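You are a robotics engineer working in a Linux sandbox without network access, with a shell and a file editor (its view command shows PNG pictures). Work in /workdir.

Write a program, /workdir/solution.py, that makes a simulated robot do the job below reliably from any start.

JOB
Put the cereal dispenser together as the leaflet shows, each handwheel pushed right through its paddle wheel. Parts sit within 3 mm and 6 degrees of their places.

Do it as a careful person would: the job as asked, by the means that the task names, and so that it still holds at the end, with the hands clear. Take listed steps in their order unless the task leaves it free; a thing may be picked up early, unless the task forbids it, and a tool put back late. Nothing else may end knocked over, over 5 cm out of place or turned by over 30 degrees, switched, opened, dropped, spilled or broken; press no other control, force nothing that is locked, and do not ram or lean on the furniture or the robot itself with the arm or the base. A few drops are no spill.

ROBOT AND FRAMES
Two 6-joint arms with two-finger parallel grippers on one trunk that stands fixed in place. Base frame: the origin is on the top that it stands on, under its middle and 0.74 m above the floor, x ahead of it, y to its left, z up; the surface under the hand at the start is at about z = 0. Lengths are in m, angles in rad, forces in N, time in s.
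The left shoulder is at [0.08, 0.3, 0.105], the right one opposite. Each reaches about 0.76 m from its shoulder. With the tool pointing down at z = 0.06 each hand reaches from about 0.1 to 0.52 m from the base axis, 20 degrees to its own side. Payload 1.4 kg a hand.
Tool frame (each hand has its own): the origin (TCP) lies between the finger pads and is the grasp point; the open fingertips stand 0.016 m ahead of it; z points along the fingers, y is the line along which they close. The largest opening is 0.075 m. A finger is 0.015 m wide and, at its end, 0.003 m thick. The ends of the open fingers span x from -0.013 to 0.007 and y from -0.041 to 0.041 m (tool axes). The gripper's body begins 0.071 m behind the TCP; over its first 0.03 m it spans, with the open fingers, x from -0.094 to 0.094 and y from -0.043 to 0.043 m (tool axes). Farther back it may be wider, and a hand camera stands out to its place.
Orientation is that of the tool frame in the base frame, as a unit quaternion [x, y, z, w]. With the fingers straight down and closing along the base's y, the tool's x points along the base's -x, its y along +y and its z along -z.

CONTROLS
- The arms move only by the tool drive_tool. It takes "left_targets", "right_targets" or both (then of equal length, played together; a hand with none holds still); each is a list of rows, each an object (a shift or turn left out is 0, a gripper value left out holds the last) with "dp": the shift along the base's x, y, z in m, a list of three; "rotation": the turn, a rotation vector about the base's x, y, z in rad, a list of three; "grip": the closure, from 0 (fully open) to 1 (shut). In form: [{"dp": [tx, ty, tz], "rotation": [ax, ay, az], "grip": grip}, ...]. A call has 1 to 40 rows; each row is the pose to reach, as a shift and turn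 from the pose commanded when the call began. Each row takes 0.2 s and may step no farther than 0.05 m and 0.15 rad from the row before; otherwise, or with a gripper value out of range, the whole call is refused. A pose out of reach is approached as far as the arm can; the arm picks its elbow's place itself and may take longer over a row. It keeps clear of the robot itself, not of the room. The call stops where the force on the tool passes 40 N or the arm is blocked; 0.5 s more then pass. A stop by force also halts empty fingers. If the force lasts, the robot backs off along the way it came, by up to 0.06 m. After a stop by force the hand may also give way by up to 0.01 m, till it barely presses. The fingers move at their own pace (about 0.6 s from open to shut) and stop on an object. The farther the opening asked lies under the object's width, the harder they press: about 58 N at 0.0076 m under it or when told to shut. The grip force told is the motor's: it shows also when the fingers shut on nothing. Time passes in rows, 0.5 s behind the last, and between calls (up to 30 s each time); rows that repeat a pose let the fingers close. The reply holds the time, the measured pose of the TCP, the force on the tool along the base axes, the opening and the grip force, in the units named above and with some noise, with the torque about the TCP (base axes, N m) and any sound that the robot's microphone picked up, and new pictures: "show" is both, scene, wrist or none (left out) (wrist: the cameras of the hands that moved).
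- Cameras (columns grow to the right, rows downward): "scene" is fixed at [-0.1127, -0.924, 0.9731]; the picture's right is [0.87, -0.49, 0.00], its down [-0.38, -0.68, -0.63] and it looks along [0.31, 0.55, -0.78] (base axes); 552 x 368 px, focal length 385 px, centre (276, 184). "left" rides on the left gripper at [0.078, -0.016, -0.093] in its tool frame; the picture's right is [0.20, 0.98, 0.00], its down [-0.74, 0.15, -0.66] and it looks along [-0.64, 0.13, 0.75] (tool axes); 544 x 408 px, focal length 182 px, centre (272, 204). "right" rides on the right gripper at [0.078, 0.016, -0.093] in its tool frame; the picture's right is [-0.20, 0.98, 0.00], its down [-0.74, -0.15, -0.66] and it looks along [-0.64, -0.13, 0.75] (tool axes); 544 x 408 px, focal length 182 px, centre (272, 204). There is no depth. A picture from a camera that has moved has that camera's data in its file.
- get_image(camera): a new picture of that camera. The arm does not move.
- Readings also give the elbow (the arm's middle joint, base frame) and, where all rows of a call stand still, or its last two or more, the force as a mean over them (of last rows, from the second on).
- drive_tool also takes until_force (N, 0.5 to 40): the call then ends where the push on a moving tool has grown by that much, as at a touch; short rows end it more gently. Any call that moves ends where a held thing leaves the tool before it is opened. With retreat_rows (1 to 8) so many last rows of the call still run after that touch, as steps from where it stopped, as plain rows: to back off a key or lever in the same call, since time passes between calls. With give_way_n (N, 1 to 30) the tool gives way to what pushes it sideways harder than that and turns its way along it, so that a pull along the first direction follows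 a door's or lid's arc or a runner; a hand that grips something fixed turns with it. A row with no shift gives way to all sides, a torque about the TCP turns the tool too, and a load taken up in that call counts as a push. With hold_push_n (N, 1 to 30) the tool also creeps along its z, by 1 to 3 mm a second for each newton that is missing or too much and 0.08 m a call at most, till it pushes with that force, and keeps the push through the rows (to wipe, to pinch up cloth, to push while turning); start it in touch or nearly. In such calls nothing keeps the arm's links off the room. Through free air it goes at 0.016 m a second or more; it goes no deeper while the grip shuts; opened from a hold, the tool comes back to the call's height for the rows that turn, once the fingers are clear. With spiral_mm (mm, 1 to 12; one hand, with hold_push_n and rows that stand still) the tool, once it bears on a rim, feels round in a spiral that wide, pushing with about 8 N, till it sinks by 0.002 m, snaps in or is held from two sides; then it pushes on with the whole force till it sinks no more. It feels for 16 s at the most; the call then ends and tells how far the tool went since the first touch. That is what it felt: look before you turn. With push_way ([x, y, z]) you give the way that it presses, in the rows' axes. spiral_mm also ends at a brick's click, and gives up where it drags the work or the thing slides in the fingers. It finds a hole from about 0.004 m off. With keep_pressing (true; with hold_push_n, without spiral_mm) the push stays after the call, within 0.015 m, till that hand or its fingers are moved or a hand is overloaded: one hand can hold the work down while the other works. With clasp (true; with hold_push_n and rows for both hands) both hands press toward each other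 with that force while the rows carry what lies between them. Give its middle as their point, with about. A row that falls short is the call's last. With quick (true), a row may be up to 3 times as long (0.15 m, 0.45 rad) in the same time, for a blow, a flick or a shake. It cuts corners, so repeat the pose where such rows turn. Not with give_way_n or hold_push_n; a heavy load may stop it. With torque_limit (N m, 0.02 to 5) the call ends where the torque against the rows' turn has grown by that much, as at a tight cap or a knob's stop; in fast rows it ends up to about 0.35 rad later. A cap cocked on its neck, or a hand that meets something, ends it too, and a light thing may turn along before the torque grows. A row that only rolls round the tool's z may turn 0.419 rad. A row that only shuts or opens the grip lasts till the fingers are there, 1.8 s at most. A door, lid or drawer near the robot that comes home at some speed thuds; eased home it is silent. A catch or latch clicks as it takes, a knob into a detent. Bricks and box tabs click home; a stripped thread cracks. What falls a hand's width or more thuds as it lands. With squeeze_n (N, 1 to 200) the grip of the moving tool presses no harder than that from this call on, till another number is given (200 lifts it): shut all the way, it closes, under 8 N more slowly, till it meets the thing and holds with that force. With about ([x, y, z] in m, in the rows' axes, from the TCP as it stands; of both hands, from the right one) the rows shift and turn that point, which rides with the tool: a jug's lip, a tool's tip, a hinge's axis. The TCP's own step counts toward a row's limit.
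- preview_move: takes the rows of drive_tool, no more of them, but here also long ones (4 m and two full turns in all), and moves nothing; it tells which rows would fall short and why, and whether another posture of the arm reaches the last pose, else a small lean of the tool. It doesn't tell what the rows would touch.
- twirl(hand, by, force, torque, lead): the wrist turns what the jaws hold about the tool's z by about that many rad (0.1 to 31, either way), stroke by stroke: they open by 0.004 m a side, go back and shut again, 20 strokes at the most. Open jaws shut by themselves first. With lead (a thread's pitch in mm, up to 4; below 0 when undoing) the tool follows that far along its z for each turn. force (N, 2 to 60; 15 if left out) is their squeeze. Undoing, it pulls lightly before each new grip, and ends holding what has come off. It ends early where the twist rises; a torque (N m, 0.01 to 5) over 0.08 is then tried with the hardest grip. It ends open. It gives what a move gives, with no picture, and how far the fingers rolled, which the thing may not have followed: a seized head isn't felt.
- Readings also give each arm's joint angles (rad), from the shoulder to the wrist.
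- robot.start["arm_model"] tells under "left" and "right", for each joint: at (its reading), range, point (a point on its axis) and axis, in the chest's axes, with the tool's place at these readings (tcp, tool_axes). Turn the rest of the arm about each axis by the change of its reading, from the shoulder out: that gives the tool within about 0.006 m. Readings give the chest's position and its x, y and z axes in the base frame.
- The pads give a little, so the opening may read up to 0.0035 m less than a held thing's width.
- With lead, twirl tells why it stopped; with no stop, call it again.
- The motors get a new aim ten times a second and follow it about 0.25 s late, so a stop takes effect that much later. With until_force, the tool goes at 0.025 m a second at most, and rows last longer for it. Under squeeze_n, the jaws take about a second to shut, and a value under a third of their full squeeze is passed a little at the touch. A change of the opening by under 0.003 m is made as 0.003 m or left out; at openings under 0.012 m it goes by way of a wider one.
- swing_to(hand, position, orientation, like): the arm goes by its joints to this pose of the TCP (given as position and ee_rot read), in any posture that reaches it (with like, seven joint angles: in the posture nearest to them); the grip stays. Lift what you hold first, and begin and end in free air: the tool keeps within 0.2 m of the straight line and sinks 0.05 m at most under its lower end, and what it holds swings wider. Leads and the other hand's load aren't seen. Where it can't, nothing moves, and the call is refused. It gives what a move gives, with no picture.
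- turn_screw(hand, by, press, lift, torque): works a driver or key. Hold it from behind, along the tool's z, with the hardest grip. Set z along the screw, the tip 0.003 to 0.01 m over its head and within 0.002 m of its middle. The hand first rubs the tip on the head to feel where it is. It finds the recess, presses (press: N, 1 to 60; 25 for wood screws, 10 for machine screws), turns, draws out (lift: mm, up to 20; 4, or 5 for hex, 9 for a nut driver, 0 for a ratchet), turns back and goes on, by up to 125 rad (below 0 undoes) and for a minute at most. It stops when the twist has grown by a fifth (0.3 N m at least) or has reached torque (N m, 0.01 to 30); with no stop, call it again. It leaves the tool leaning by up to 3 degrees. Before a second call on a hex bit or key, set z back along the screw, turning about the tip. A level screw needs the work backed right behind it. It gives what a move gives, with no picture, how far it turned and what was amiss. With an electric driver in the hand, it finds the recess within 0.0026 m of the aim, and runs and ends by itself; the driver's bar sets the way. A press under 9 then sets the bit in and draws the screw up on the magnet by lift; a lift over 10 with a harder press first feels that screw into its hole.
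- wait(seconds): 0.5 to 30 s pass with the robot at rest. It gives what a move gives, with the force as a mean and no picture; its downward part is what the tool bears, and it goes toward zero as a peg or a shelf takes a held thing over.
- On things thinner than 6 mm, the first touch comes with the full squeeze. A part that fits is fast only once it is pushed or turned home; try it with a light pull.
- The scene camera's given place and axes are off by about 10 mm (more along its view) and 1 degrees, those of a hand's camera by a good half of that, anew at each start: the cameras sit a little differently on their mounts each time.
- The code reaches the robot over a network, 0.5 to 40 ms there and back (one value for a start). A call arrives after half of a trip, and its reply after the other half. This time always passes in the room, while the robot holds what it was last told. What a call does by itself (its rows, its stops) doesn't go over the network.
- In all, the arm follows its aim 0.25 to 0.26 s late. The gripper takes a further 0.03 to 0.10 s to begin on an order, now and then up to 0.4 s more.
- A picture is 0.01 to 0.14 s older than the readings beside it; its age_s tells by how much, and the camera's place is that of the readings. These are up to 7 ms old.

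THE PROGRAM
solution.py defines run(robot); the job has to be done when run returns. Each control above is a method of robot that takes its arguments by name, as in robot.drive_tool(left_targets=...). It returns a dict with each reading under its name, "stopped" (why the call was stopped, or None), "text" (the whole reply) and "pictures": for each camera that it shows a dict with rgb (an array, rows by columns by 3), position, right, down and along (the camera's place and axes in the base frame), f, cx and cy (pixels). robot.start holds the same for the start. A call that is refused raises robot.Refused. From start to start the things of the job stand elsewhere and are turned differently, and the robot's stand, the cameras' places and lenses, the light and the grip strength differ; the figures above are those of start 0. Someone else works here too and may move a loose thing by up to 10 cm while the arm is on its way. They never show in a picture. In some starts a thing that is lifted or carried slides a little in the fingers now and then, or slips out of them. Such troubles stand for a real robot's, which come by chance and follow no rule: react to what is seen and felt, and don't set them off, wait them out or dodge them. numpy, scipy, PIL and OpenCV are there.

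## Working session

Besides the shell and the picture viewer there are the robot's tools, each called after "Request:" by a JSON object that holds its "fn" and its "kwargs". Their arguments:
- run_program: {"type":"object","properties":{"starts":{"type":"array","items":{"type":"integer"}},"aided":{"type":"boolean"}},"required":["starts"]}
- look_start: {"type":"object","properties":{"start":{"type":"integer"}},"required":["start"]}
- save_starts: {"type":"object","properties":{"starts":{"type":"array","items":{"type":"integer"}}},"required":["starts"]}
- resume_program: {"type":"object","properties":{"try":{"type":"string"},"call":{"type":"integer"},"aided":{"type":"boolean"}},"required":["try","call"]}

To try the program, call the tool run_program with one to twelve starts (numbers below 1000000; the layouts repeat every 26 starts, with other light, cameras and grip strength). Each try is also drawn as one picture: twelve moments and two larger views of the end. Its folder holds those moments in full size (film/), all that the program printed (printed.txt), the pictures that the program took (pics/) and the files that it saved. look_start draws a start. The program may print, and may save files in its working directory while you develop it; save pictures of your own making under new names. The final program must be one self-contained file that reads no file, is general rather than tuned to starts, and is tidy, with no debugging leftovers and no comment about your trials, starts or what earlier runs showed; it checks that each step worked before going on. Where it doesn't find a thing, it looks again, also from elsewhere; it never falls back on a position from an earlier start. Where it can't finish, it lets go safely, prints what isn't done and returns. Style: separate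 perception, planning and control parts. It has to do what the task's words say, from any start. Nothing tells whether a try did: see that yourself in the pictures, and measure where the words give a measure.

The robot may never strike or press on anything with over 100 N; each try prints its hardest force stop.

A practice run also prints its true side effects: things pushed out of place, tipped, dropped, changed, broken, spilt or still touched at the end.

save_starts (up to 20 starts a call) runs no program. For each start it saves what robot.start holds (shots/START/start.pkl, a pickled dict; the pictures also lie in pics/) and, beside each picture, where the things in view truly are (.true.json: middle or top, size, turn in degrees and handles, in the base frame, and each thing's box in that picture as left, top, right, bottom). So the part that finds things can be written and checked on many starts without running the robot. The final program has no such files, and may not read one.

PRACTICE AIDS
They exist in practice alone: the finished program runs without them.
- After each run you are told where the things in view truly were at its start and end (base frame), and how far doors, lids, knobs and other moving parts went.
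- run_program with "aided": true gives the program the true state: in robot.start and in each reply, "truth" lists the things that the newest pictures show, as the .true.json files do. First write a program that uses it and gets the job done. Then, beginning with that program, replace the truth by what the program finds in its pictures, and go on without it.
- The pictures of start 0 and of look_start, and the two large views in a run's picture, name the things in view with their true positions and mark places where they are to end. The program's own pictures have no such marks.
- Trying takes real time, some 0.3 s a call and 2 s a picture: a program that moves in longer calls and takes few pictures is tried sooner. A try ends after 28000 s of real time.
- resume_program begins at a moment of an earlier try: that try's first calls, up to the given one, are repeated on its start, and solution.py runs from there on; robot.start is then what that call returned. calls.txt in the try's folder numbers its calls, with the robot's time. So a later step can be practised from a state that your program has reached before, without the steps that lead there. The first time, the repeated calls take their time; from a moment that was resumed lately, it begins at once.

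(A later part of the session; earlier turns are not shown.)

```bash
cd /workdir; cat src/k_plan.py
```

```text
# ======================================================================================
# Planning: how to hold a part
# ======================================================================================

LEAST_GAP, LEAST_ROOM, LIFT = 5 * MM, 0.06, 0.025 * UP


class Place:
    """A pose for a part, with the way along which it comes out and the parts that it sits on or in."""

    def __init__(self, pose, way=LIFT, supports=()):
        self.pose, self.way, self.supports = pose, way, tuple(supports)


class Hold:
    """A way for a hand to hold a part at a place. The empty hand comes and goes by the shift back."""

    def __init__(self, hand, grasp, place, tool, back, cost):
        self.hand, self.grasp, self.place, self.tool, self.back, self.cost = hand, grasp, place, tool, back, cost


def reaches(world, hand, kind, place, grasps, taking):
    """The tool poses of each grasp's variants at a place (or a stack of them), and how awkward each is."""
    slants = kind.slants if taking and not place.supports else np.zeros(1)
    tips = at(z=14) @ turned(rot_x(slants)) @ at(z=-14)
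    variants = kind.symmetries[:, None] @ np.array([g.pose for g in grasps])[:, None, None] @ tips
    tools = place.pose[..., None, None, None, :, :] @ variants
    q, lifted = (joints_for(hand, pose) for pose in (tools, shifted(tools, place.way)))
    spare = np.minimum(world.tools[hand].spare(q), world.tools[hand].spare(lifted))
    costs = (np.array([g.cost for g in grasps])[:, None, None] + np.abs(slants) / (8 * DEG)
             + 2 * ramp(spare, 0.25, LEAST_ROOM) ** 2 + 0.6 * (q[..., 4] - np.pi / 2) ** 2 + 0.05 * q[..., 5] ** 2)
    for failed, gravity in world.setbacks:
        unlike = (apart(tools, failed.tool) / 0.03) ** 2 + (angle_between(tools, failed.tool) / (20 * DEG)) ** 2
        costs += (failed.hand == hand) * gravity * np.exp(-unlike)
    costs[(spare < LEAST_ROOM * min(grasps[0].margins, world.caution)) | (tools[..., 2, 2] > -0.2)] = np.inf
    return tools.reshape(tools.shape[:-4] + (-1, 4, 4)), costs.reshape(costs.shape[:-2] + (-1,))


def holds(world, hand, part, place, room, grasps, taking):
    """The best hold for each of the grasps that the hand can use at a place. The room has the part there."""
    found = {}
    if not grasps:
        return found
    tools, costs = reaches(world, hand, part.kind, place, grasps, taking)
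    openings = np.array([g.opening if taking else g.release() for g in grasps])
    top = carry(place.pose, part.kind.skin)[:, 2].max()
    for opening in set(openings):
        which, variant = np.nonzero(np.isfinite(costs) & (openings == opening)[:, None])
        if not len(which):
            continue
        tool, body = tools[which, variant], Body(world.tools[hand], room, opening)
        rise = np.maximum(top - carry(tool, [[0, 0, 0.016]])[:, :, 2], 0) + 0.012
        backs = [rise * UP, rise * tool[:, :3, 2] / np.minimum(tool[:, 2:3, 2], -0.5)]
        if part.kind.tipped(place.pose):
            backs.append(0 * rise + 0.04 * place.pose[:3, 2] + 0.015 * UP)
        for back in backs:
            q = joints_for(hand, np.stack([shifted(tool, shift) for shift in (0, back / 2, back, place.way / 2, place.way)]))
            gap = body.clearance(q.reshape(-1, 6), (part,) + place.supports).reshape(5, -1).min(0)
            spare = body.spare(q[2])
            total = costs[which, variant] + 3 * ramp(gap, 0.012, LEAST_GAP) ** 2 + ramp(spare, 0.15, 0.03)
            for k in np.flatnonzero((gap > LEAST_GAP * min(grasps[0].margins, world.caution)) & (spare > 0.03)):
                grasp = grasps[which[k]]
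                if grasp not in found or total[k] < found[grasp].cost:
                    found[grasp] = Hold(hand, grasp, place, tool[k], back[k], total[k])
    return found


# ======================================================================================
# Planning: the leaflet's steps, and what to move next
# ======================================================================================

GENTLY, FIRMLY = ((2.2, 2.5), (3.4, 2.5), (4.6, 2.5)), ((2, 5), (3.5, 8), (5, 11))
PUSH_OPENING, STAND_OFF = 9 * MM, 36 * MM


class Seat:
    """Where a part belongs on its support. It comes in against the way, engaging over the last depth of it.

    Till it is snug, the hand feels round in spirals, each with a radius and an aim beyond the seat; a part that has
    none is set between rails. The hand lets go if no more than the slack is left. A leaning tool aims ahead by the
    lead, as it sags under a load and gives way when it presses. All is in millimetres. The less a seat guides its
    part, the more views it takes to tell that the part sits right.
    """

    def __init__(self, part, support, local, way, depth, feels=GENTLY, snug=3.0, slack=4.0, lead=0.0):
        self.part, self.support, self.local = part, support, local
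        self.way, self.depth, self.feels = (np.array(size) * MM for size in (way, depth, feels))
        self.snug, self.slack, self.lead = snug * MM, slack * MM, lead * MM
        self.shallow, self.sideways, self.attempts, self.sound = depth < 10, way[1] != 0, 0, False
        self.views = 1 + self.shallow + (not len(feels))
        self.play = spread((1, 1, 0.4), (0.4, 15 if "wheel" in part.name else 0.4, 0.07 / part.kind.radius))

    def taken(self):
        return self.support is None or self.part.parent is self.support.part

    def upset(self):
        """Whether the support has been pushed out of true, as a light one is by a shaft that misses its hole."""
        return self.sideways and self.support.part.belied

    def pose(self, site=None):
        """The pose as the parts under it stand now, or with the stand at another site."""
        if self.support is None:
            return self.part.pose() if site is None else site
        real = site is None and self.support.taken()
        return (self.support.part.pose() if real else self.support.pose(site)) @ self.local

    def direction(self):
        return self.pose()[:3, :3] @ unit(self.way)

    def pose_at(self, gap):
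        return shifted(self.pose(), gap * self.direction())

    def stages(self):
        """Gaps to reach in turn, past the rim and home, each with its feels and the shortfalls that are snug and enough."""
        beyond, snug, enough = np.array((4, 1.2, 3) if self.shallow else (7, 2.8, 3.5)) * MM
        return (self.depth - beyond, self.feels[:3 - self.sideways], snug, enough), (0.0, self.feels, self.snug, self.slack)

    def across(self, radii, angles):
        """Shifts across the way."""
        return np.stack([radii * np.cos(angles), radii * np.sin(angles)], -1) @ np.linalg.svd(self.direction()[None])[2][1:]

    def next_aim(self):
        """Where to try next: the middle now and then, else each side in turn. A shaft aims high, as its hole can only rise."""
        self.attempts += 1
        radius, rise = np.array((1.5, 0.6) if self.sideways else (2.4, 0)) * MM
        return self.across((self.attempts % 4 != 1) * radius, 2.3 * self.attempts) + rise * UP

    def spiral(self, middle, inner, outer):
        """Poses that go once round a pose, ever wider and back to it; on a shallow seat they turn to and fro as well."""
        count = int(3.5 * (inner + outer) / (1.5 * MM)) + 2
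        shifts = self.across(np.r_[np.linspace(inner, outer, count), outer / 2, 0], np.r_[np.linspace(0, 7, count), 7.5, 0])
        wiggles = self.shallow * 3 * DEG * np.r_[np.sin(0.9 * np.arange(count + 1)), 0]
        return shifted(middle @ turned(rot_z(wiggles)), shifts)

    def off_centre(self):
        """How far the play of the parts under it has shifted the seat sideways."""
        return (self.pose() - self.pose(self.place().supports[-1].pose()))[:3, 3] * [1, 1, 0]

    def misfit(self, gap):
        """How far the part's leading end is off its pose at that gap: across the way at most, and along it."""
        skin, along = self.part.kind.skin, self.direction()
        heights = skin @ unit(self.way)
        leading = skin[heights < heights.min() + 8 * MM]
        errors = carry(self.part.pose(), leading) - carry(self.pose_at(gap), leading)
        return norm(errors - np.outer(errors @ along, along)).max(), (np.mean(errors @ along) + np.max(errors @ along)) / 2

    def fault(self):
        """How far the part sits off its seat, as a share of what can be told from a fit; a wheel may have any spin."""
        error = offset(self.local, self.part.local)
        error[4] *= "wheel" not in self.part.name
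        error[:2] *= 0.6 if self.part.kind.shape.clear or self.support.part.kind.shape.clear else 1
        perched = self.misfit(0.0)[1] / (0.5 * self.depth) if self.shallow else 0.0
        on_rail = abs(error[3]) / (1.7 * DEG) if not len(self.feels) else 0.0
        return max(norm(error[:3]) / (3 * MM), norm(error[3:]) / (6 * DEG), perched, on_rail)

    def place(self, site=None):
        pose, supports, seat = self.pose(site), [], self.support
        while seat:
            supports, seat = supports + [seat.part], seat.support
        return Place(pose, pose[:3, :3] @ self.way, supports)


def touching(hand, seat, tools):
    """Shifts tool poses along a handwheel's axis till the nearly shut fingers just touch its knob."""
    balls, face = gripper_balls(hand, PUSH_OPENING)[:FINGER_COUNT], KNOB_FACE * MM
    x, y, z = np.moveaxis(carry(inverse(seat.pose()) @ tools, balls[:, :3]), -1, 0)
    deepest = np.max(y + balls[:, 3], -1, where=np.hypot(x, z) < KNOB_RADIUS * MM + balls[:, 3] / 2, initial=face)
    return shifted(tools, (deepest - face)[..., None] * seat.direction())


def leaflet_seats(world):
    """The seats in the leaflet's order; the stand's x runs from its orange label to its green one."""
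    def twins(name):
        return sorted(world.named(name), key=lambda part: carry(inverse(stand.part.pose()), part.middle())[0])

    def coloured(name):
        return world.named("orange " + name) + world.named("green " + name)

    stand = Seat(world.named("stand")[0], None, at(), (0, 0, 0), 0)
    tray = Seat(world.named("tray")[0], stand, at(z=16), (0, 0, 20), 5, (), 3, 5.5)
    bridge = Seat(world.named("bridge")[0], stand, at(z=116), (0, 0, 29), 20)
    chutes = [Seat(part, bridge, at(x, 0, -10), (0, 0, 25), 16) for part, x in zip(twins("chute"), (-WINDOW_X, WINDOW_X))]
    paddles = [Seat(part, chute, at(z=51), (0, 0, 42), 22) for part, chute in zip(twins("paddle wheel"), chutes)]
    wheels = [Seat(part, chute, at(0, -10.3, HOLE_Z), (0, -70, 0), 61, FIRMLY, 2.0)
              for part, chute in zip(coloured("handwheel"), chutes)]
    hoppers = [Seat(part, chute, at(z=60), (0, 0, 17), 6, GENTLY, 2.5, 3, 2.5) for part, chute in zip(twins("hopper"), chutes)]
    lids = [Seat(part, hopper, at(z=123), (0, 0, 16), 7, GENTLY, 2.5, 3, -2.5) for part, hopper in zip(coloured("lid"), hoppers)]
    return [tray, bridge] + chutes + paddles + wheels + hoppers + lids


class Move:
    """Taking a part and putting it on its seat or, with none, on the table, where the onward hold takes it again."""

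    def __init__(self, part, take, put, seat=None, onward=None):
        self.part, self.take, self.put, self.seat, self.onward = part, take, put, seat, onward
        self.cost = take.cost + put.cost


PARKED = {"left": posture("left", 65 * DEG, np.array(0.25), np.array(0.23), 25 * DEG),
          "right": posture("right", -95 * DEG, np.array(0.3), np.array(0.23), 25 * DEG)}
SITES = frame(np.mgrid[0.28:0.345:0.015, -0.34:-0.11:0.02, 0:1].reshape(3, -1, 1).transpose(1, 2, 0),
              rot_z(np.array([-98, -90, -82]) * DEG)).reshape(-1, 4, 4)
LOOKOUTS = np.array([  # distance from the shoulder's axis, height, pitch
    (140, 180, 15), (200, 200, 20), (280, 190, 10), (360, 190, 10), (250, 300, 40), (350, 300, 35), (280, 380, 60)]) * [MM, MM, DEG]
TABLE_SPOTS = np.mgrid[0.1:0.45:0.02, -0.8:0.38:0.02, 0:1].reshape(3, -1, 1).transpose(1, 2, 0)
UNREACHABLE, MOST_MOVES, SPACING = 12.0, 4, 0.016


def other(hand):
    return "left" if hand == "right" else "right"


def present_body(world, hand, opening=0.0):
    """An arm, with what it holds, in the room as it is now."""
    tool, idle = world.tools[hand], world.tools[other(hand)]
    room = Room(world.layout(), world.rests + arm_boxes(idle.hand, idle.joints()))
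    load = [carry(part.local, part.kind.skin) for part in world.known() if part.parent is tool]
    return Body(tool, room, max(opening, tool.opening), *load)


class Planner:
    def __init__(self, world):
        self.world, self.seats = world, leaflet_seats(world)
        self.stand = self.seats[0].support.part
        self.site = self.reviewed = None

    def open_seats(self):
        return [seat for seat in self.seats if not seat.taken()]

    def room(self, layout, hand):
        return Room(layout, self.world.rests + arm_boxes(other(hand), PARKED[other(hand)]))

    def holds(self, part, place, layout, taking, grasps=None):
        """For each hand, the best hold for each grasp."""
        return {hand: holds(self.world, hand, part, place, self.room({**layout, part: place.pose}, hand),
                            list(part.kind.grasps if grasps is None else grasps[hand]), taking) for hand in SIDES}

    def source(self, part, layout):
        """Where a part is. One that hangs in its seat has to come out by the seat's way, and the stand is not lifted."""
        if part is self.stand:
            return Place(layout[part], 0 * UP)
        for seat in self.seats:
            place = seat.place()
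            if seat.part.kind is part.kind and seat.support.taken() and apart(place.pose, layout[part]) < seat.depth + 0.02:
                return Place(layout[part], place.way, place.supports)
        return Place(layout[part])

    def present_hold(self, part):
        """How a part is held now, in the form in which holds are planned."""
        grasp = Grasp(inverse(part.local), part.grasp.width, part.grasp.opening, margins=0.4)
        hold = Hold(part.parent.hand, grasp, Place(part.pose()), part.parent.pose(), 0 * UP, 0.0)
        return {hold.hand: {grasp: hold}, other(hold.hand): {}}

    def as_held(self, move):
        """The hold at the end of a move, now that the part is in the fingers, or None if it is not possible."""
        place = move.seat.place() if move.seat else move.put.place
        puts = self.holds(move.part, place, self.world.layout(), False, self.present_hold(move.part))
        return next(iter(puts[move.put.hand].values()), None)

    def pushes(self, seat):
        """The hands and tool poses with which a seated handwheel can be pushed, the best first."""
        layout, outward, ranked = self.world.layout(), seat.direction(), []
        tools = seat.pose() @ at(0, KNOB_FACE + 5) @ turned(Rotation.random(3000, np.random.default_rng(0)).as_matrix()) @ at(z=-10)
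        tools = tools[(tools[:, :3, 2] @ outward < 0) & (tools[:, 2, 2] < -0.1)]
        for hand, tool in self.world.tools.items():
            body = Body(tool, self.room({p: pose for p, pose in layout.items() if p is not seat.part}, hand), PUSH_OPENING)
< truncated lines 269-278 >
...None):
        if part.held():
            takes = self.present_hold(part)
            puts = self.holds(part, goal, layout, False, takes)
            return [Move(part, takes[hand][grasp], put, seat) for hand in SIDES for grasp, put in puts[hand].items()]
        puts = self.holds(part, goal, layout, False)
        takes = self.holds(part, self.source(part, layout), layout, True, puts)
        moves = [Move(part, take, puts[hand][grasp], seat) for hand in SIDES for grasp, take in takes[hand].items()]
        return sorted(moves, key=lambda move: move.cost)

    def layout_before(self, seat, layout, site=None):
        """How things will stand when it is this seat's turn."""
        earlier = self.seats[:self.seats.index(seat)]
        moved = {} if site is None else {self.stand: site}
        return {**layout, **moved, **{s.part: s.pose(site) for s in earlier if site is not None or not s.taken()}}

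    def spots(self, part, layout, keep_free):
        """Poses in which the part can lie on the table, and a cost for how near they are to other things.

        Parts that are left out of the layout could be cleared away, at a cost.
        """
        kind = part.kind
        lies = kind.lies[:1] + [kind.nearest_lie(part.pose())] * int(kind.tipped(part.pose()))
        step = (10 if kind.radius > 0.1 else 22.5) * DEG
        poses = np.concatenate([frame(TABLE_SPOTS, rot_z(kind.headings(lie, step))).reshape(-1, 4, 4) @ lie for lie in lies])
        fixed = [box for hand in SIDES for box in arm_boxes(hand, PARKED[hand])]
        room = Room({p: pose for p, pose in layout.items() if p is not part}, self.world.rests + fixed + keep_free)
        gaps = room.floor_gaps(carry(poses, kind.skin)).min(1)
        poses, costs = poses[gaps > SPACING], 2.5 * ramp(gaps[gaps > SPACING], 0.06, SPACING) ** 2
        for p, pose in self.world.layout().items():
            if p not in layout and p is not part:
                costs += 2 * (Room({p: pose}, []).floor_gaps(carry(poses, kind.skin)).min(1) < SPACING + 0.01)
        return poses, costs

    def keep_free(self, part):
        """The table around the stand, where no part is to be set down; tall ones keep farther off."""
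        margin = 45 if part.kind.middle[2] > 0.05 else 5
        here, site = self.stand.pose(), self.seats[0].support.pose(self.site)
        return [(here @ at(z=10), (145, 67, 10)), (site @ at(0, -margin, 10), (140 + margin, 62 + 2 * margin, 10))]

    def rough_costs(self, part, poses, partners, taking):
        """The least cost at each pose, by reach alone, of a hold together with its partner at the other end."""
        best = np.full(len(poses), np.inf)
        for hand, paired in partners.items():
            grasps = sorted(paired, key=lambda grasp: paired[grasp].cost)[:10]
            near = np.flatnonzero(norm((poses[:, :3, 3] - arm_root(hand))[:, :2]) < 0.62)
            for rows in np.array_split(near, len(near) // 200 + 1) if grasps and len(near) else []:
                costs = reaches(self.world, hand, part.kind, Place(poses[rows]), grasps, taking)[1].min(-1)
                best[rows] = np.minimum(best[rows], (costs + [paired[g].cost for g in grasps]).min(-1))
        return best

    def set_aside(self, seat, layout, keep_free=()):
        """Moves that lay a part on the table where it can be taken to its seat from, the best first."""
        part = seat.part
        if part.times_moved >= MOST_MOVES and not part.held():
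            return []
        source = Place(part.pose()) if part.held() else self.source(part, layout)
        takes = self.present_hold(part) if part.held() else self.holds(part, source, layout, True)
        later = self.layout_before(seat, layout, self.site)
        finals = self.holds(part, seat.place(self.site), later, False)
        poses, costs = self.spots(part, layout, self.keep_free(part) + list(keep_free))
        costs += 2 * apart(poses, source.pose) + 2 * apart(poses, seat.pose(self.site))
        costs[(apart(poses, source.pose) < 0.03) & (angle_between(poses, source.pose) < 15 * DEG) & (not part.held())] = np.inf
        totals = costs + self.rough_costs(part, poses, takes, False)
        totals[np.isfinite(totals)] += self.rough_costs(part, poses[np.isfinite(totals)], finals, True)
        moves = []
        for _ in range(120):
            k = np.argmin(totals) if len(totals) else None
            if k is None or totals[k] > min([move.cost + 0.3 for move in moves], default=1e9):
                break
            totals[(apart(poses, poses[k]) < 0.03) & (angle_between(poses, poses[k]) < 12 * DEG)] += 0.5
            totals[k], spot = np.inf, Place(poses[k])
            again = self.holds(part, spot, later, True, finals)
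            onward = min((Move(part, hold, finals[hand][grasp]) for hand in SIDES for grasp, hold in again[hand].items()),
                         key=lambda move: move.cost, default=None)
            for hand, puts in self.holds(part, spot, layout, False, takes).items() if onward else []:
                for grasp, put in puts.items():
                    moves.append(Move(part, takes[hand][grasp], put, onward=onward.take))
                    moves[-1].cost += onward.cost + costs[k]
        return sorted(moves, key=lambda move: move.cost)

    def lay_down(self, part):
        """Moves that only get a held part safely onto the table."""
        layout, takes = self.world.layout(), self.present_hold(part)
        poses, costs = self.spots(part, layout, [])
        costs += 3 * apart(poses, part.pose()) + self.rough_costs(part, poses, takes, False)
        for pose in poses[np.argsort(costs)[:40]]:
            for hand, puts in self.holds(part, Place(pose), layout, False, takes).items():
                yield from (Move(part, takes[hand][grasp], put) for grasp, put in puts.items())

    def site_cost(self, site, takers, bound=np.inf):
        """How awkward the rest of the job is with the stand at this site; a part may have to change hands first."""
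        total = 0.0
        for seat in self.open_seats()[::-1]:
            if total < bound:
                found = self.holds(seat.part, seat.place(site), self.layout_before(seat, {}, site), False)
                total += min([hold.cost + 6 * max(hold.cost - 1.2, 0) + 2.5 * (hand not in takers[seat])
                              for hand in SIDES for hold in found[hand].values()] + [UNREACHABLE])
        return total

    def in_the_way(self, site, layout):
        """The seats whose parts lie where the stand would pass on its way to the site."""
        sweep = Room({}, [(blend(self.stand.pose(), site, share) @ at(z=10), (140, 62, 10)) for share in (0.3, 0.65, 1.0)])
        return [seat for seat in self.open_seats() if seat.part in layout
                and sweep.gaps(carry(layout[seat.part], seat.part.kind.skin) * [1, 1, 0]).min() < 0.012]

    def choose_site(self, layout):
        """Where the stand should be for the hands to work on it with ease, or None if it may as well stay."""
        here = self.stand.pose()
        takers = {seat: [hand for hand, found in self.holds(seat.part, Place(seat.part.pose()), {}, True).items() if found]
                  for seat in self.open_seats()}
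        least, best = self.site_cost(here, takers) - 2.5, None
        sites = SITES[Room({}, self.world.rests).floor_gaps(carry(SITES, self.stand.kind.skin)).min(1) > 0.012]
        efforts = [20 * apart(site, here) + 6 * angle_between(site, here) + 2 * len(self.in_the_way(site, layout)) for site in sites]
        for k in np.argsort(efforts)[:60]:
            cost = efforts[k] + self.site_cost(sites[k], takers, least - efforts[k] - 1)
            if cost < least - 1:
                least, best = cost + 0.7, sites[k]
        return best

    def shift_stand(self, layout):
        """Moves that bring the stand to a handy site, or clear its way there."""
        here = self.stand.pose()
        if self.stand.times_moved >= MOST_MOVES:
            self.site = None
        elif self.reviewed is None or apart(here, self.reviewed) > 0.015 or angle_between(here, self.reviewed) > 5 * DEG:
            self.reviewed, self.site = here, self.choose_site(layout)
        if self.site is not None:
            blockers, slide = self.in_the_way(self.site, layout), Place(self.site, 0 * UP)
            for seat in blockers:
                yield from self.set_aside(seat, layout)[:3]
            if blockers:
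                yield from self.make_way(self.set_aside(blockers[0], self.bare(blockers[0].part)))
            else:
                yield from self.direct(self.stand, slide, layout)[:4]
                yield from self.make_way(self.direct(self.stand, slide, self.bare(self.stand)))
        self.site = None

    def bare(self, part):
        """The layout without the loose parts but this one."""
        loose = [seat.part for seat in self.open_seats() if seat.part is not part]
        return {p: pose for p, pose in self.world.layout().items() if p not in loose}

    def hinders(self, other, move):
        """Whether a loose part keeps a move from being made."""
        layout = {**self.bare(move.part), other: other.pose()}
        gap = Room({other: other.pose()}, []).floor_gaps(carry(move.put.place.pose, move.part.kind.skin)).min()
        return (move.onward and gap < SPACING + 0.002) or not all(
            holds(self.world, hold.hand, move.part, hold.place, self.room({**layout, move.part: hold.place.pose}, hold.hand),
                  [hold.grasp], hold is not move.put) for hold in (move.take, move.put, move.onward) if hold)

    def make_way(self, wanted):
        """Moves that clear away what hinders one of the wanted moves, the one that is least hindered first."""
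        layout = self.world.layout()
        hindered = [([seat for seat in self.open_seats() if seat.part in layout and seat.part is not move.part
                      and self.hinders(seat.part, move)], move) for move in wanted[:10]]
        for seats, move in sorted(hindered, key=lambda entry: len(entry[0]) + 9 * (not entry[0]))[:3]:
            half = np.abs(move.part.kind.skin).max(0) / MM + 60
            for seat in seats:
                yield from self.set_aside(seat, layout, [(hold.place.pose, half) for hold in (move.take, move.put)])[:2]

    def will_be_blocked(self, seat, layout):
        """Whether the growing dispenser would keep the hands from a part that is needed later."""
        later = self.layout_before(seat, layout)
        if self.direct(seat.part, seat.place(), later):
            return False
        takes = self.holds(seat.part, self.source(seat.part, layout), later, True)
        return min([hold.cost for hand in SIDES for hold in takes[hand].values()], default=UNREACHABLE) > 3.5

    def moves(self):
        """What could be moved next, the best first."""
        layout, seats = self.world.layout(), self.open_seats()
        first = seats[0]
        for seat in seats:
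            if seat.part.held():
                if seat is first and self.stand.known and not seat.upset():
                    yield from (move for move in self.direct(seat.part, seat.place(), layout, seat) if move.put.cost < 5)
                yield from self.set_aside(seat, layout)[:8]
                yield from self.lay_down(seat.part)
                return
        if not (first.part.known and self.stand.known):
            return
        yield from self.shift_stand(layout)
        for seat in seats[1:]:
            if seat.part.known and self.will_be_blocked(seat, layout):
                yield from self.set_aside(seat, layout)[:3]
        direct = self.direct(first.part, first.place(), layout, first)
        yield from (move for move in direct if move.cost < 6)
        yield from sorted(self.set_aside(first, layout) + direct, key=lambda move: move.cost + 2 * (move.seat is None))[:8]
        bare = self.bare(first.part)
        yield from self.make_way(self.direct(first.part, first.place(), bare, first))
        yield from self.make_way(self.set_aside(first, bare))

    def has_routes(self, move):
        part, tool, layout = move.part, self.world.tools[move.put.hand], self.world.layout()
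        joints = lambda hold, shift: joints_for(tool.hand, shifted(hold.tool, shift))
        goal = joints(move.put, move.put.place.way)
        if part.held():
            return Route(present_body(self.world, tool.hand), tool.joints(), goal).find() is not None
        empty = Body(tool, self.room(layout, tool.hand), move.take.grasp.opening)
        laden = Body(tool, self.room({p: pose for p, pose in layout.items() if p is not part}, tool.hand), move.take.grasp.width,
                     carry(inverse(move.take.tool) @ move.take.place.pose, part.kind.skin))
        return ((part is self.stand or Route(laden, joints(move.take, move.take.place.way), goal).find(rounds=1) is not None)
                and Route(empty, PARKED[tool.hand], joints(move.take, move.take.back)).find(rounds=1) is not None)

    def next_move(self):
        """The best move that the arms find their way for; with none at the usual margins, narrower ones are tried."""
        for self.world.caution in (1.0, 0.45):
            for move in filter(self.has_routes, islice(self.moves(), 40)):
                return move
        return None


def showing(world, hand, poses, points):
    """How well, from 0 to 1, each of some points shows to a hand's camera past the open fingers, from each tool pose."""
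    mount, balls = world.cameras[hand].local, gripper_balls(hand, WIDEST)[:FINGER_COUNT + 11]
    seen, centres = carry(inverse(poses @ mount), points), carry(inverse(mount), balls[:, :3])
    hidden = np.any(unit(seen) @ unit(centres).T > np.cos((balls[:, 3] + 6 * MM) / norm(centres)), -1)
    return ramp(unit(seen)[..., 2], 0.6, 0.85) * np.minimum(0.25 / norm(seen), 1) * ~hidden


def lookouts(world, points, weights, visited):
    """Hands and tool poses from which to look at weighted points, the best first; what has been looked at counts less."""
    ranked = []
    for hand, pose in visited:
        weights = weights * (1 - 0.8 * showing(world, hand, pose, points))
    for hand, tool in world.tools.items():
        body = Body(tool, Room(world.layout(), arm_boxes(other(hand), PARKED[other(hand)])), WIDEST)
        q = np.concatenate([posture(hand, azimuth * DEG, *LOOKOUTS.T) for azimuth in range(-110, 111, 15)])
        q = np.concatenate([q + [0, 0, 0, 0, lean, roll] for lean, roll in ((0, 0), (0, -1.2), (0, 1.2), (-0.5, 0), (0.5, 0))])
        poses = tool_pose(hand, q[(tool.spare(q) > 0.1) & (body.clearance(q) > 0.03)])
        merits = showing(world, hand, poses, points) ** 2 @ weights
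        for earlier_hand, earlier in visited:
            merits *= ramp(apart(poses @ world.cameras[hand].local, earlier @ world.cameras[earlier_hand].local), -0.02, 0.2)
        ranked += [(merit, hand, pose) for merit, pose in zip(merits, poses)]
    return sorted(ranked, key=lambda entry: -entry[0])
```

```bash
cd /workdir; cat tools/lg; tools/lg 060_start321 60 445 | grep -v "glide err\|misfit" | cut -c1-220 | head -170
```

```text
#!/bin/bash
# lg [run] [from] : compact log
d=$(ls -d /workdir/runs/${1:-}* | head -1); [ -z "$1" ] && d=$(ls -d /workdir/runs/* | tail -1)
echo $d; awk -v a=${2:-0} -v b=${3:-99999} '$1>=a && $1<=b' $d/log.txt | grep -v -E "${X:-glide err|CHECKPOINT|plan 0}" | sed 's/np.float64//g;s/  */ /g' | cut -c1-${W:-150} | head -${N:-70}
/workdir/runs/060_start321
 69 122 look right st 0.41/427
 71 125 grip 30 -> 30.0
 73 130 look right st 0.50/459
 73 130 DONE stand T [-0. 0. 65.] yaw 0 tilt 0 z [0.0, 0.13] bel [ 0. -0. 2.] st [0.335, -0.346]
 73 130 MOVE tray right 1.5 seat [-59. 42. 69. 55. 87. -55.] [ -9. 13. 106. 56. 99. 72.] plan 2s
 75 136 look right tr 0.55/228
 77 141 look right tr 0.59/281
 80 152 grip 0 -> 2.2
 82 156 look right tr 0.73/213
 84 164 look scene 
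 85 164 look right st 0.46/174 tr 0.67/209
 87 169 look right st 0.56/153 tr 0.73/203
 91 177 look right tr 0.72/204
 94 182 look right tr 0.74/204
100 194 look right tr 0.76/162
105 204 look right tr 0.74/204
111 217 look right tr 0.72/185
113 219 grip 16 -> 15.3
115 221 look right tr 0.61/195
115 221 verify tr True 0.43
117 224 look right tr 0.64/195
119 229 look right tr 0.58/187
119 229 TROUBLE the tray does not sit right T [ 3.1 0.6 29. ] yaw 1 tilt 1 z [0.016, 0.041] bel [ -3. -11. 16.] st [0.335, -0.346]
120 229 look scene 
122 233 look right tr 0.57/188
124 238 look right tr 0.47/178
126 242 look right tr 0.43/181
128 247 grip 0 -> 0.0
130 249 look right tr 0.68/166 !pawh 0.32/78
132 255 LOST paddle wheel right [ 141. -613. 18.] T [ 234.7 -241. 19. ] yaw -13 tilt 90 z [0.0, 0.038] bel [-0. -2. -0.] st [0.335, -0.346]
132 255 look right st 0.34/284 !tr 0.04/166 !pawh 0.32/80
133 255 look right st 0.34/279 !tr 0.04/168
133 255 TROUBLE the tray has slipped out of the fingers T [ 3.1 0.6 29. ] yaw 1 tilt 1 z [0.016, 0.041] bel [-13. 64. 68.] st [0.335, -0.346]
134 255 look right !tr 0.05/166
135 255 look right !tr 0.04/166
136 255 look scene 
138 263 FOUND paddle wheel right [ 141. -613. 19.] T [ 234.7 -241. 19. ] yaw -13 tilt 90 z [0.0, 0.038] bel [-1. -2. 0.] st [0.335, -0.346]
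138 263 look right +pawh 0.50/147
140 267 look right 
142 270 look right !pawh 0.30/44
144 274 look right 
145 274 look scene 
147 278 look right 
150 287 look left 
152 290 look left 
154 293 look left 
155 293 look scene 
158 306 look right 
160 311 look right 
163 322 look left 
165 328 look left 
166 328 look scene 
168 334 look left 
```

View /workdir/runs/060_start321/film.png

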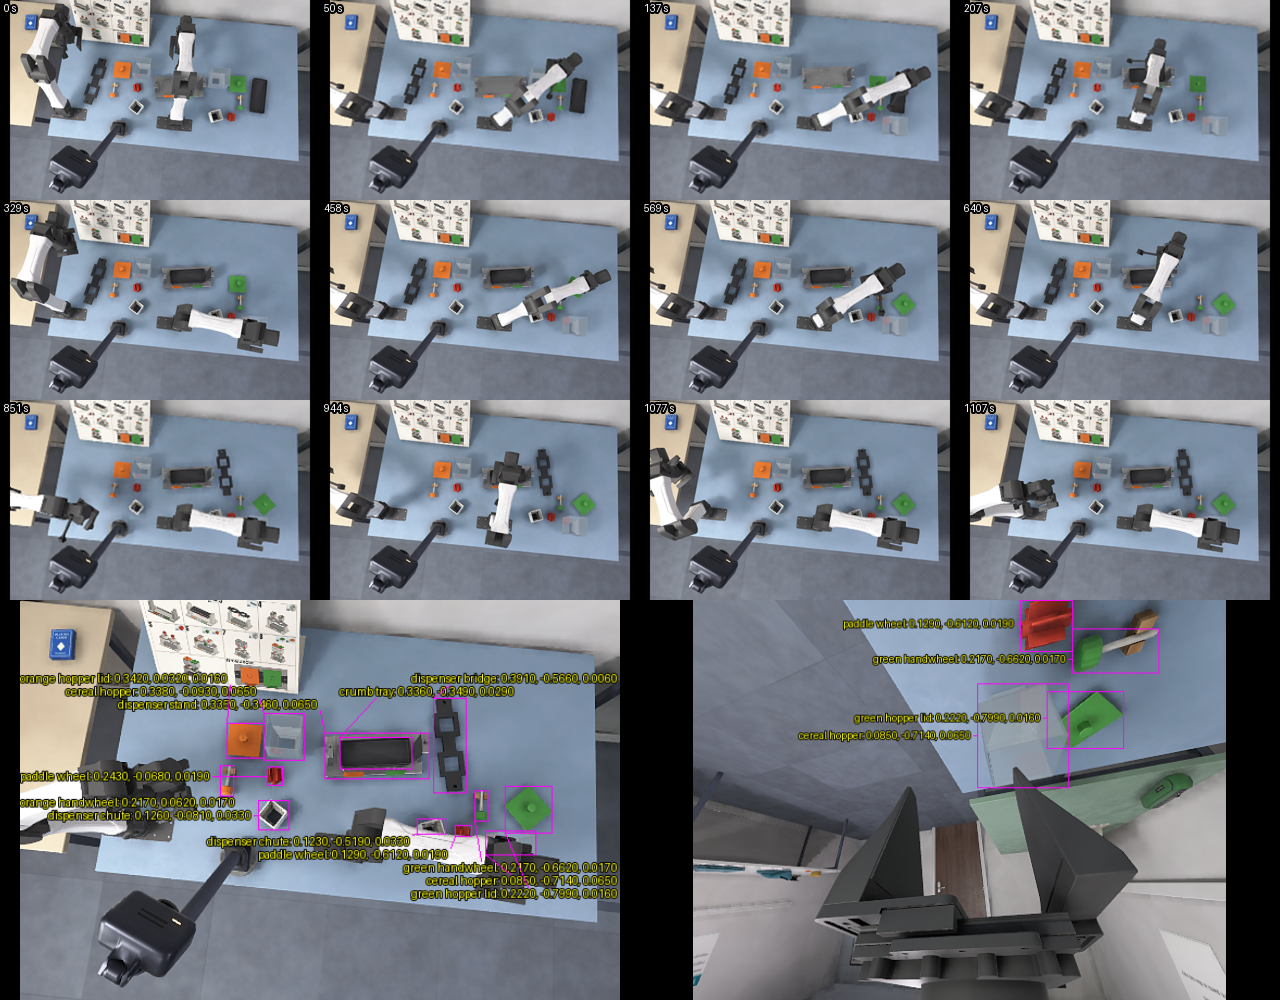

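```bash
cd /workdir; for s in 305 309 315 317 318 319 320 321 322 323 324 325; do echo == $s; grep -E "verify tr|DONE tray|TROUBLE the tray|tray" runs/060_start$s/log.txt | grep -v MOVE | sed 's/  */ /g' | cut -c1-170 | head -12; done
```

```text
== 305
 86 207 verify tr True 0.08
 92 219 TROUBLE the tray does not sit right T [ 0. -0. 26.] yaw 181 tilt 0 z [0.016, 0.036] bel [1. 0. 2.] st [0.28, -0.128]
146 350 verify tr True 1.56
154 365 DONE tray [ 1. 0.4 0.2 -0.5 0. -0.2] T [ 1. -0. 26.] yaw 180 tilt 0 z [0.016, 0.036] bel [0. 1. 0.] st [0.28, -0.128]
== 309
120 231 verify tr True 0.36
124 239 DONE tray [-0.1 0.8 0.7 0.4 -0.3 -0.2] T [-0.8 1.2 26. ] yaw 180 tilt 0 z [0.016, 0.036] bel [ 1. -0. 1.] st [0.286, -0.179]
== 315
 90 187 verify tr True 0.26
 94 194 DONE tray [ 0.3 0. 0.4 0.2 -0.2 0. ] T [ 0. 0. 26.] yaw 180 tilt 0 z [0.016, 0.036] bel [ 0. -0. 0.] st [0.259, -0.162]
== 317
163 359 verify tr True 0.34
167 366 DONE tray [-0. 0.7 -0.1 -0.5 0.3 0.3] T [-1. 0.1 26. ] yaw 0 tilt 0 z [0.016, 0.036] bel [ 1. 1. -0.] st [0.315, -0.317]
== 318
 76 151 verify tr True 0.32
 80 163 DONE tray [-0.6 0.3 -0.1 -0.1 -0.5 -0.7] T [ 0. 0. 26.] yaw 180 tilt 0 z [0.016, 0.036] bel [-1. 0. -0.] st [0.323, -0.276]
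== 319
118 252 verify tr True 0.41
122 264 DONE tray [ 1.1 0.5 0.1 0.1 -0.3 -0. ] T [ 1. 0. 26.] yaw 180 tilt 0 z [0.016, 0.036] bel [0. 0. 0.] st [0.285, -0.175]
== 320
122 229 verify tr True 0.13
126 237 DONE tray [-0.1 0.2 0. 0.1 -0.3 0.3] T [ 0. 0. 26.] yaw 0 tilt 0 z [0.016, 0.036] bel [-0. 0. 0.] st [0.314, -0.207]
== 321
115 221 verify tr True 0.43
119 229 TROUBLE the tray does not sit right T [ 3.1 0.6 29. ] yaw 1 tilt 1 z [0.016, 0.041] bel [ -3. -11. 16.] st [0.335, -0.346]
133 255 TROUBLE the tray has slipped out of the fingers T [ 3.1 0.6 29. ] yaw 1 tilt 1 z [0.016, 0.041] bel [-13. 64. 68.] st [0.335, -0.346]
199 411 FOUND tray left [ 381. -432. 10.] T [ 3.1 0.6 29. ] yaw 1 tilt 1 z [0.016, 0.041] bel [ 92. 23. -19.] st [0.335, -0.346]
223 480 LOST tray right [ 381. -432. 10.] T [ 3.1 0.6 29. ] yaw 1 tilt 1 z [0.016, 0.041] bel [ 92. 23. -19.] st [0.335, -0.346]
260 580 FOUND tray scene [ 24. 374. 10.] T [ 3.1 0.6 29. ] yaw 1 tilt 1 z [0.016, 0.041] bel [-761. -199. -19.] st [0.335, -0.346]
320 752 LOST tray right [ 368. -564. 10.] T [ 3.1 0.6 29. ] yaw 1 tilt 1 z [0.016, 0.041] bel [220. -10. -18.] st [0.335, -0.346]
354 851 FOUND tray scene [ 25. 374. 10.] T [ 3.1 0.6 29. ] yaw 1 tilt 1 z [0.016, 0.041] bel [-761. -198. -19.] st [0.335, -0.346]
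364 890 TROUBLE the tray does not show from above T [ 3.1 0.6 29. ] yaw 1 tilt 1 z [0.016, 0.041] bel [-761. -198. -19.] st [0.335, -0.346]
405 1001 LOST tray right [ 25. 374. 10.] T [ 3.1 0.6 29. ] yaw 1 tilt 1 z [0.016, 0.041] bel [-761. -198. -19.] st [0.335, -0.346]
441 1093 STOPPING the hands find no way to put the tray in
== 322
 84 170 verify tr True 0.35
 92 190 TROUBLE the tray does not sit right T [-1. 1. 26.] yaw 180 tilt 0 z [0.016, 0.036] bel [3. 2. 2.] st [0.304, -0.296]
121 238 verify tr True 0.27
125 246 DONE tray [-0.1 1. 0.1 0.3 0.1 -0. ] T [ 0. -0. 26.] yaw 180 tilt 0 z [0.016, 0.036] bel [-0. 1. 0.] st [0.304, -0.296]
== 323
166 303 verify tr True 0.31
176 341 TROUBLE the tray does not sit right T [-0.1 1. 26. ] yaw 181 tilt 0 z [0.016, 0.036] bel [ 0. -1. -0.] st [0.219, -0.207]
200 381 verify tr True 0.31
204 392 DONE tray [-0.2 0.3 0.4 -0. -0.5 -0.3] T [ 1. 0.1 26. ] yaw 180 tilt 0 z [0.016, 0.036] bel [-1. 0. 0.] st [0.219, -0.206]
== 324
112 235 verify tr True 0.16
116 246 DONE tray [-0.2 0.4 0.1 -0.1 -0.4 0.1] T [-0. 0. 26.] yaw 181 tilt 0 z [0.016, 0.036] bel [-0. 0. 0.] st [0.313, -0.212]
== 325
266 634 verify tr True 0.48
270 640 DONE tray [ 0.1 1.5 -0.1 0.1 0.1 0.6] T [ 0. 0. 29.] yaw 181 tilt 4 z [0.016, 0.041] bel [ 0. 2. -3.] st [0.307, -0.195]
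```

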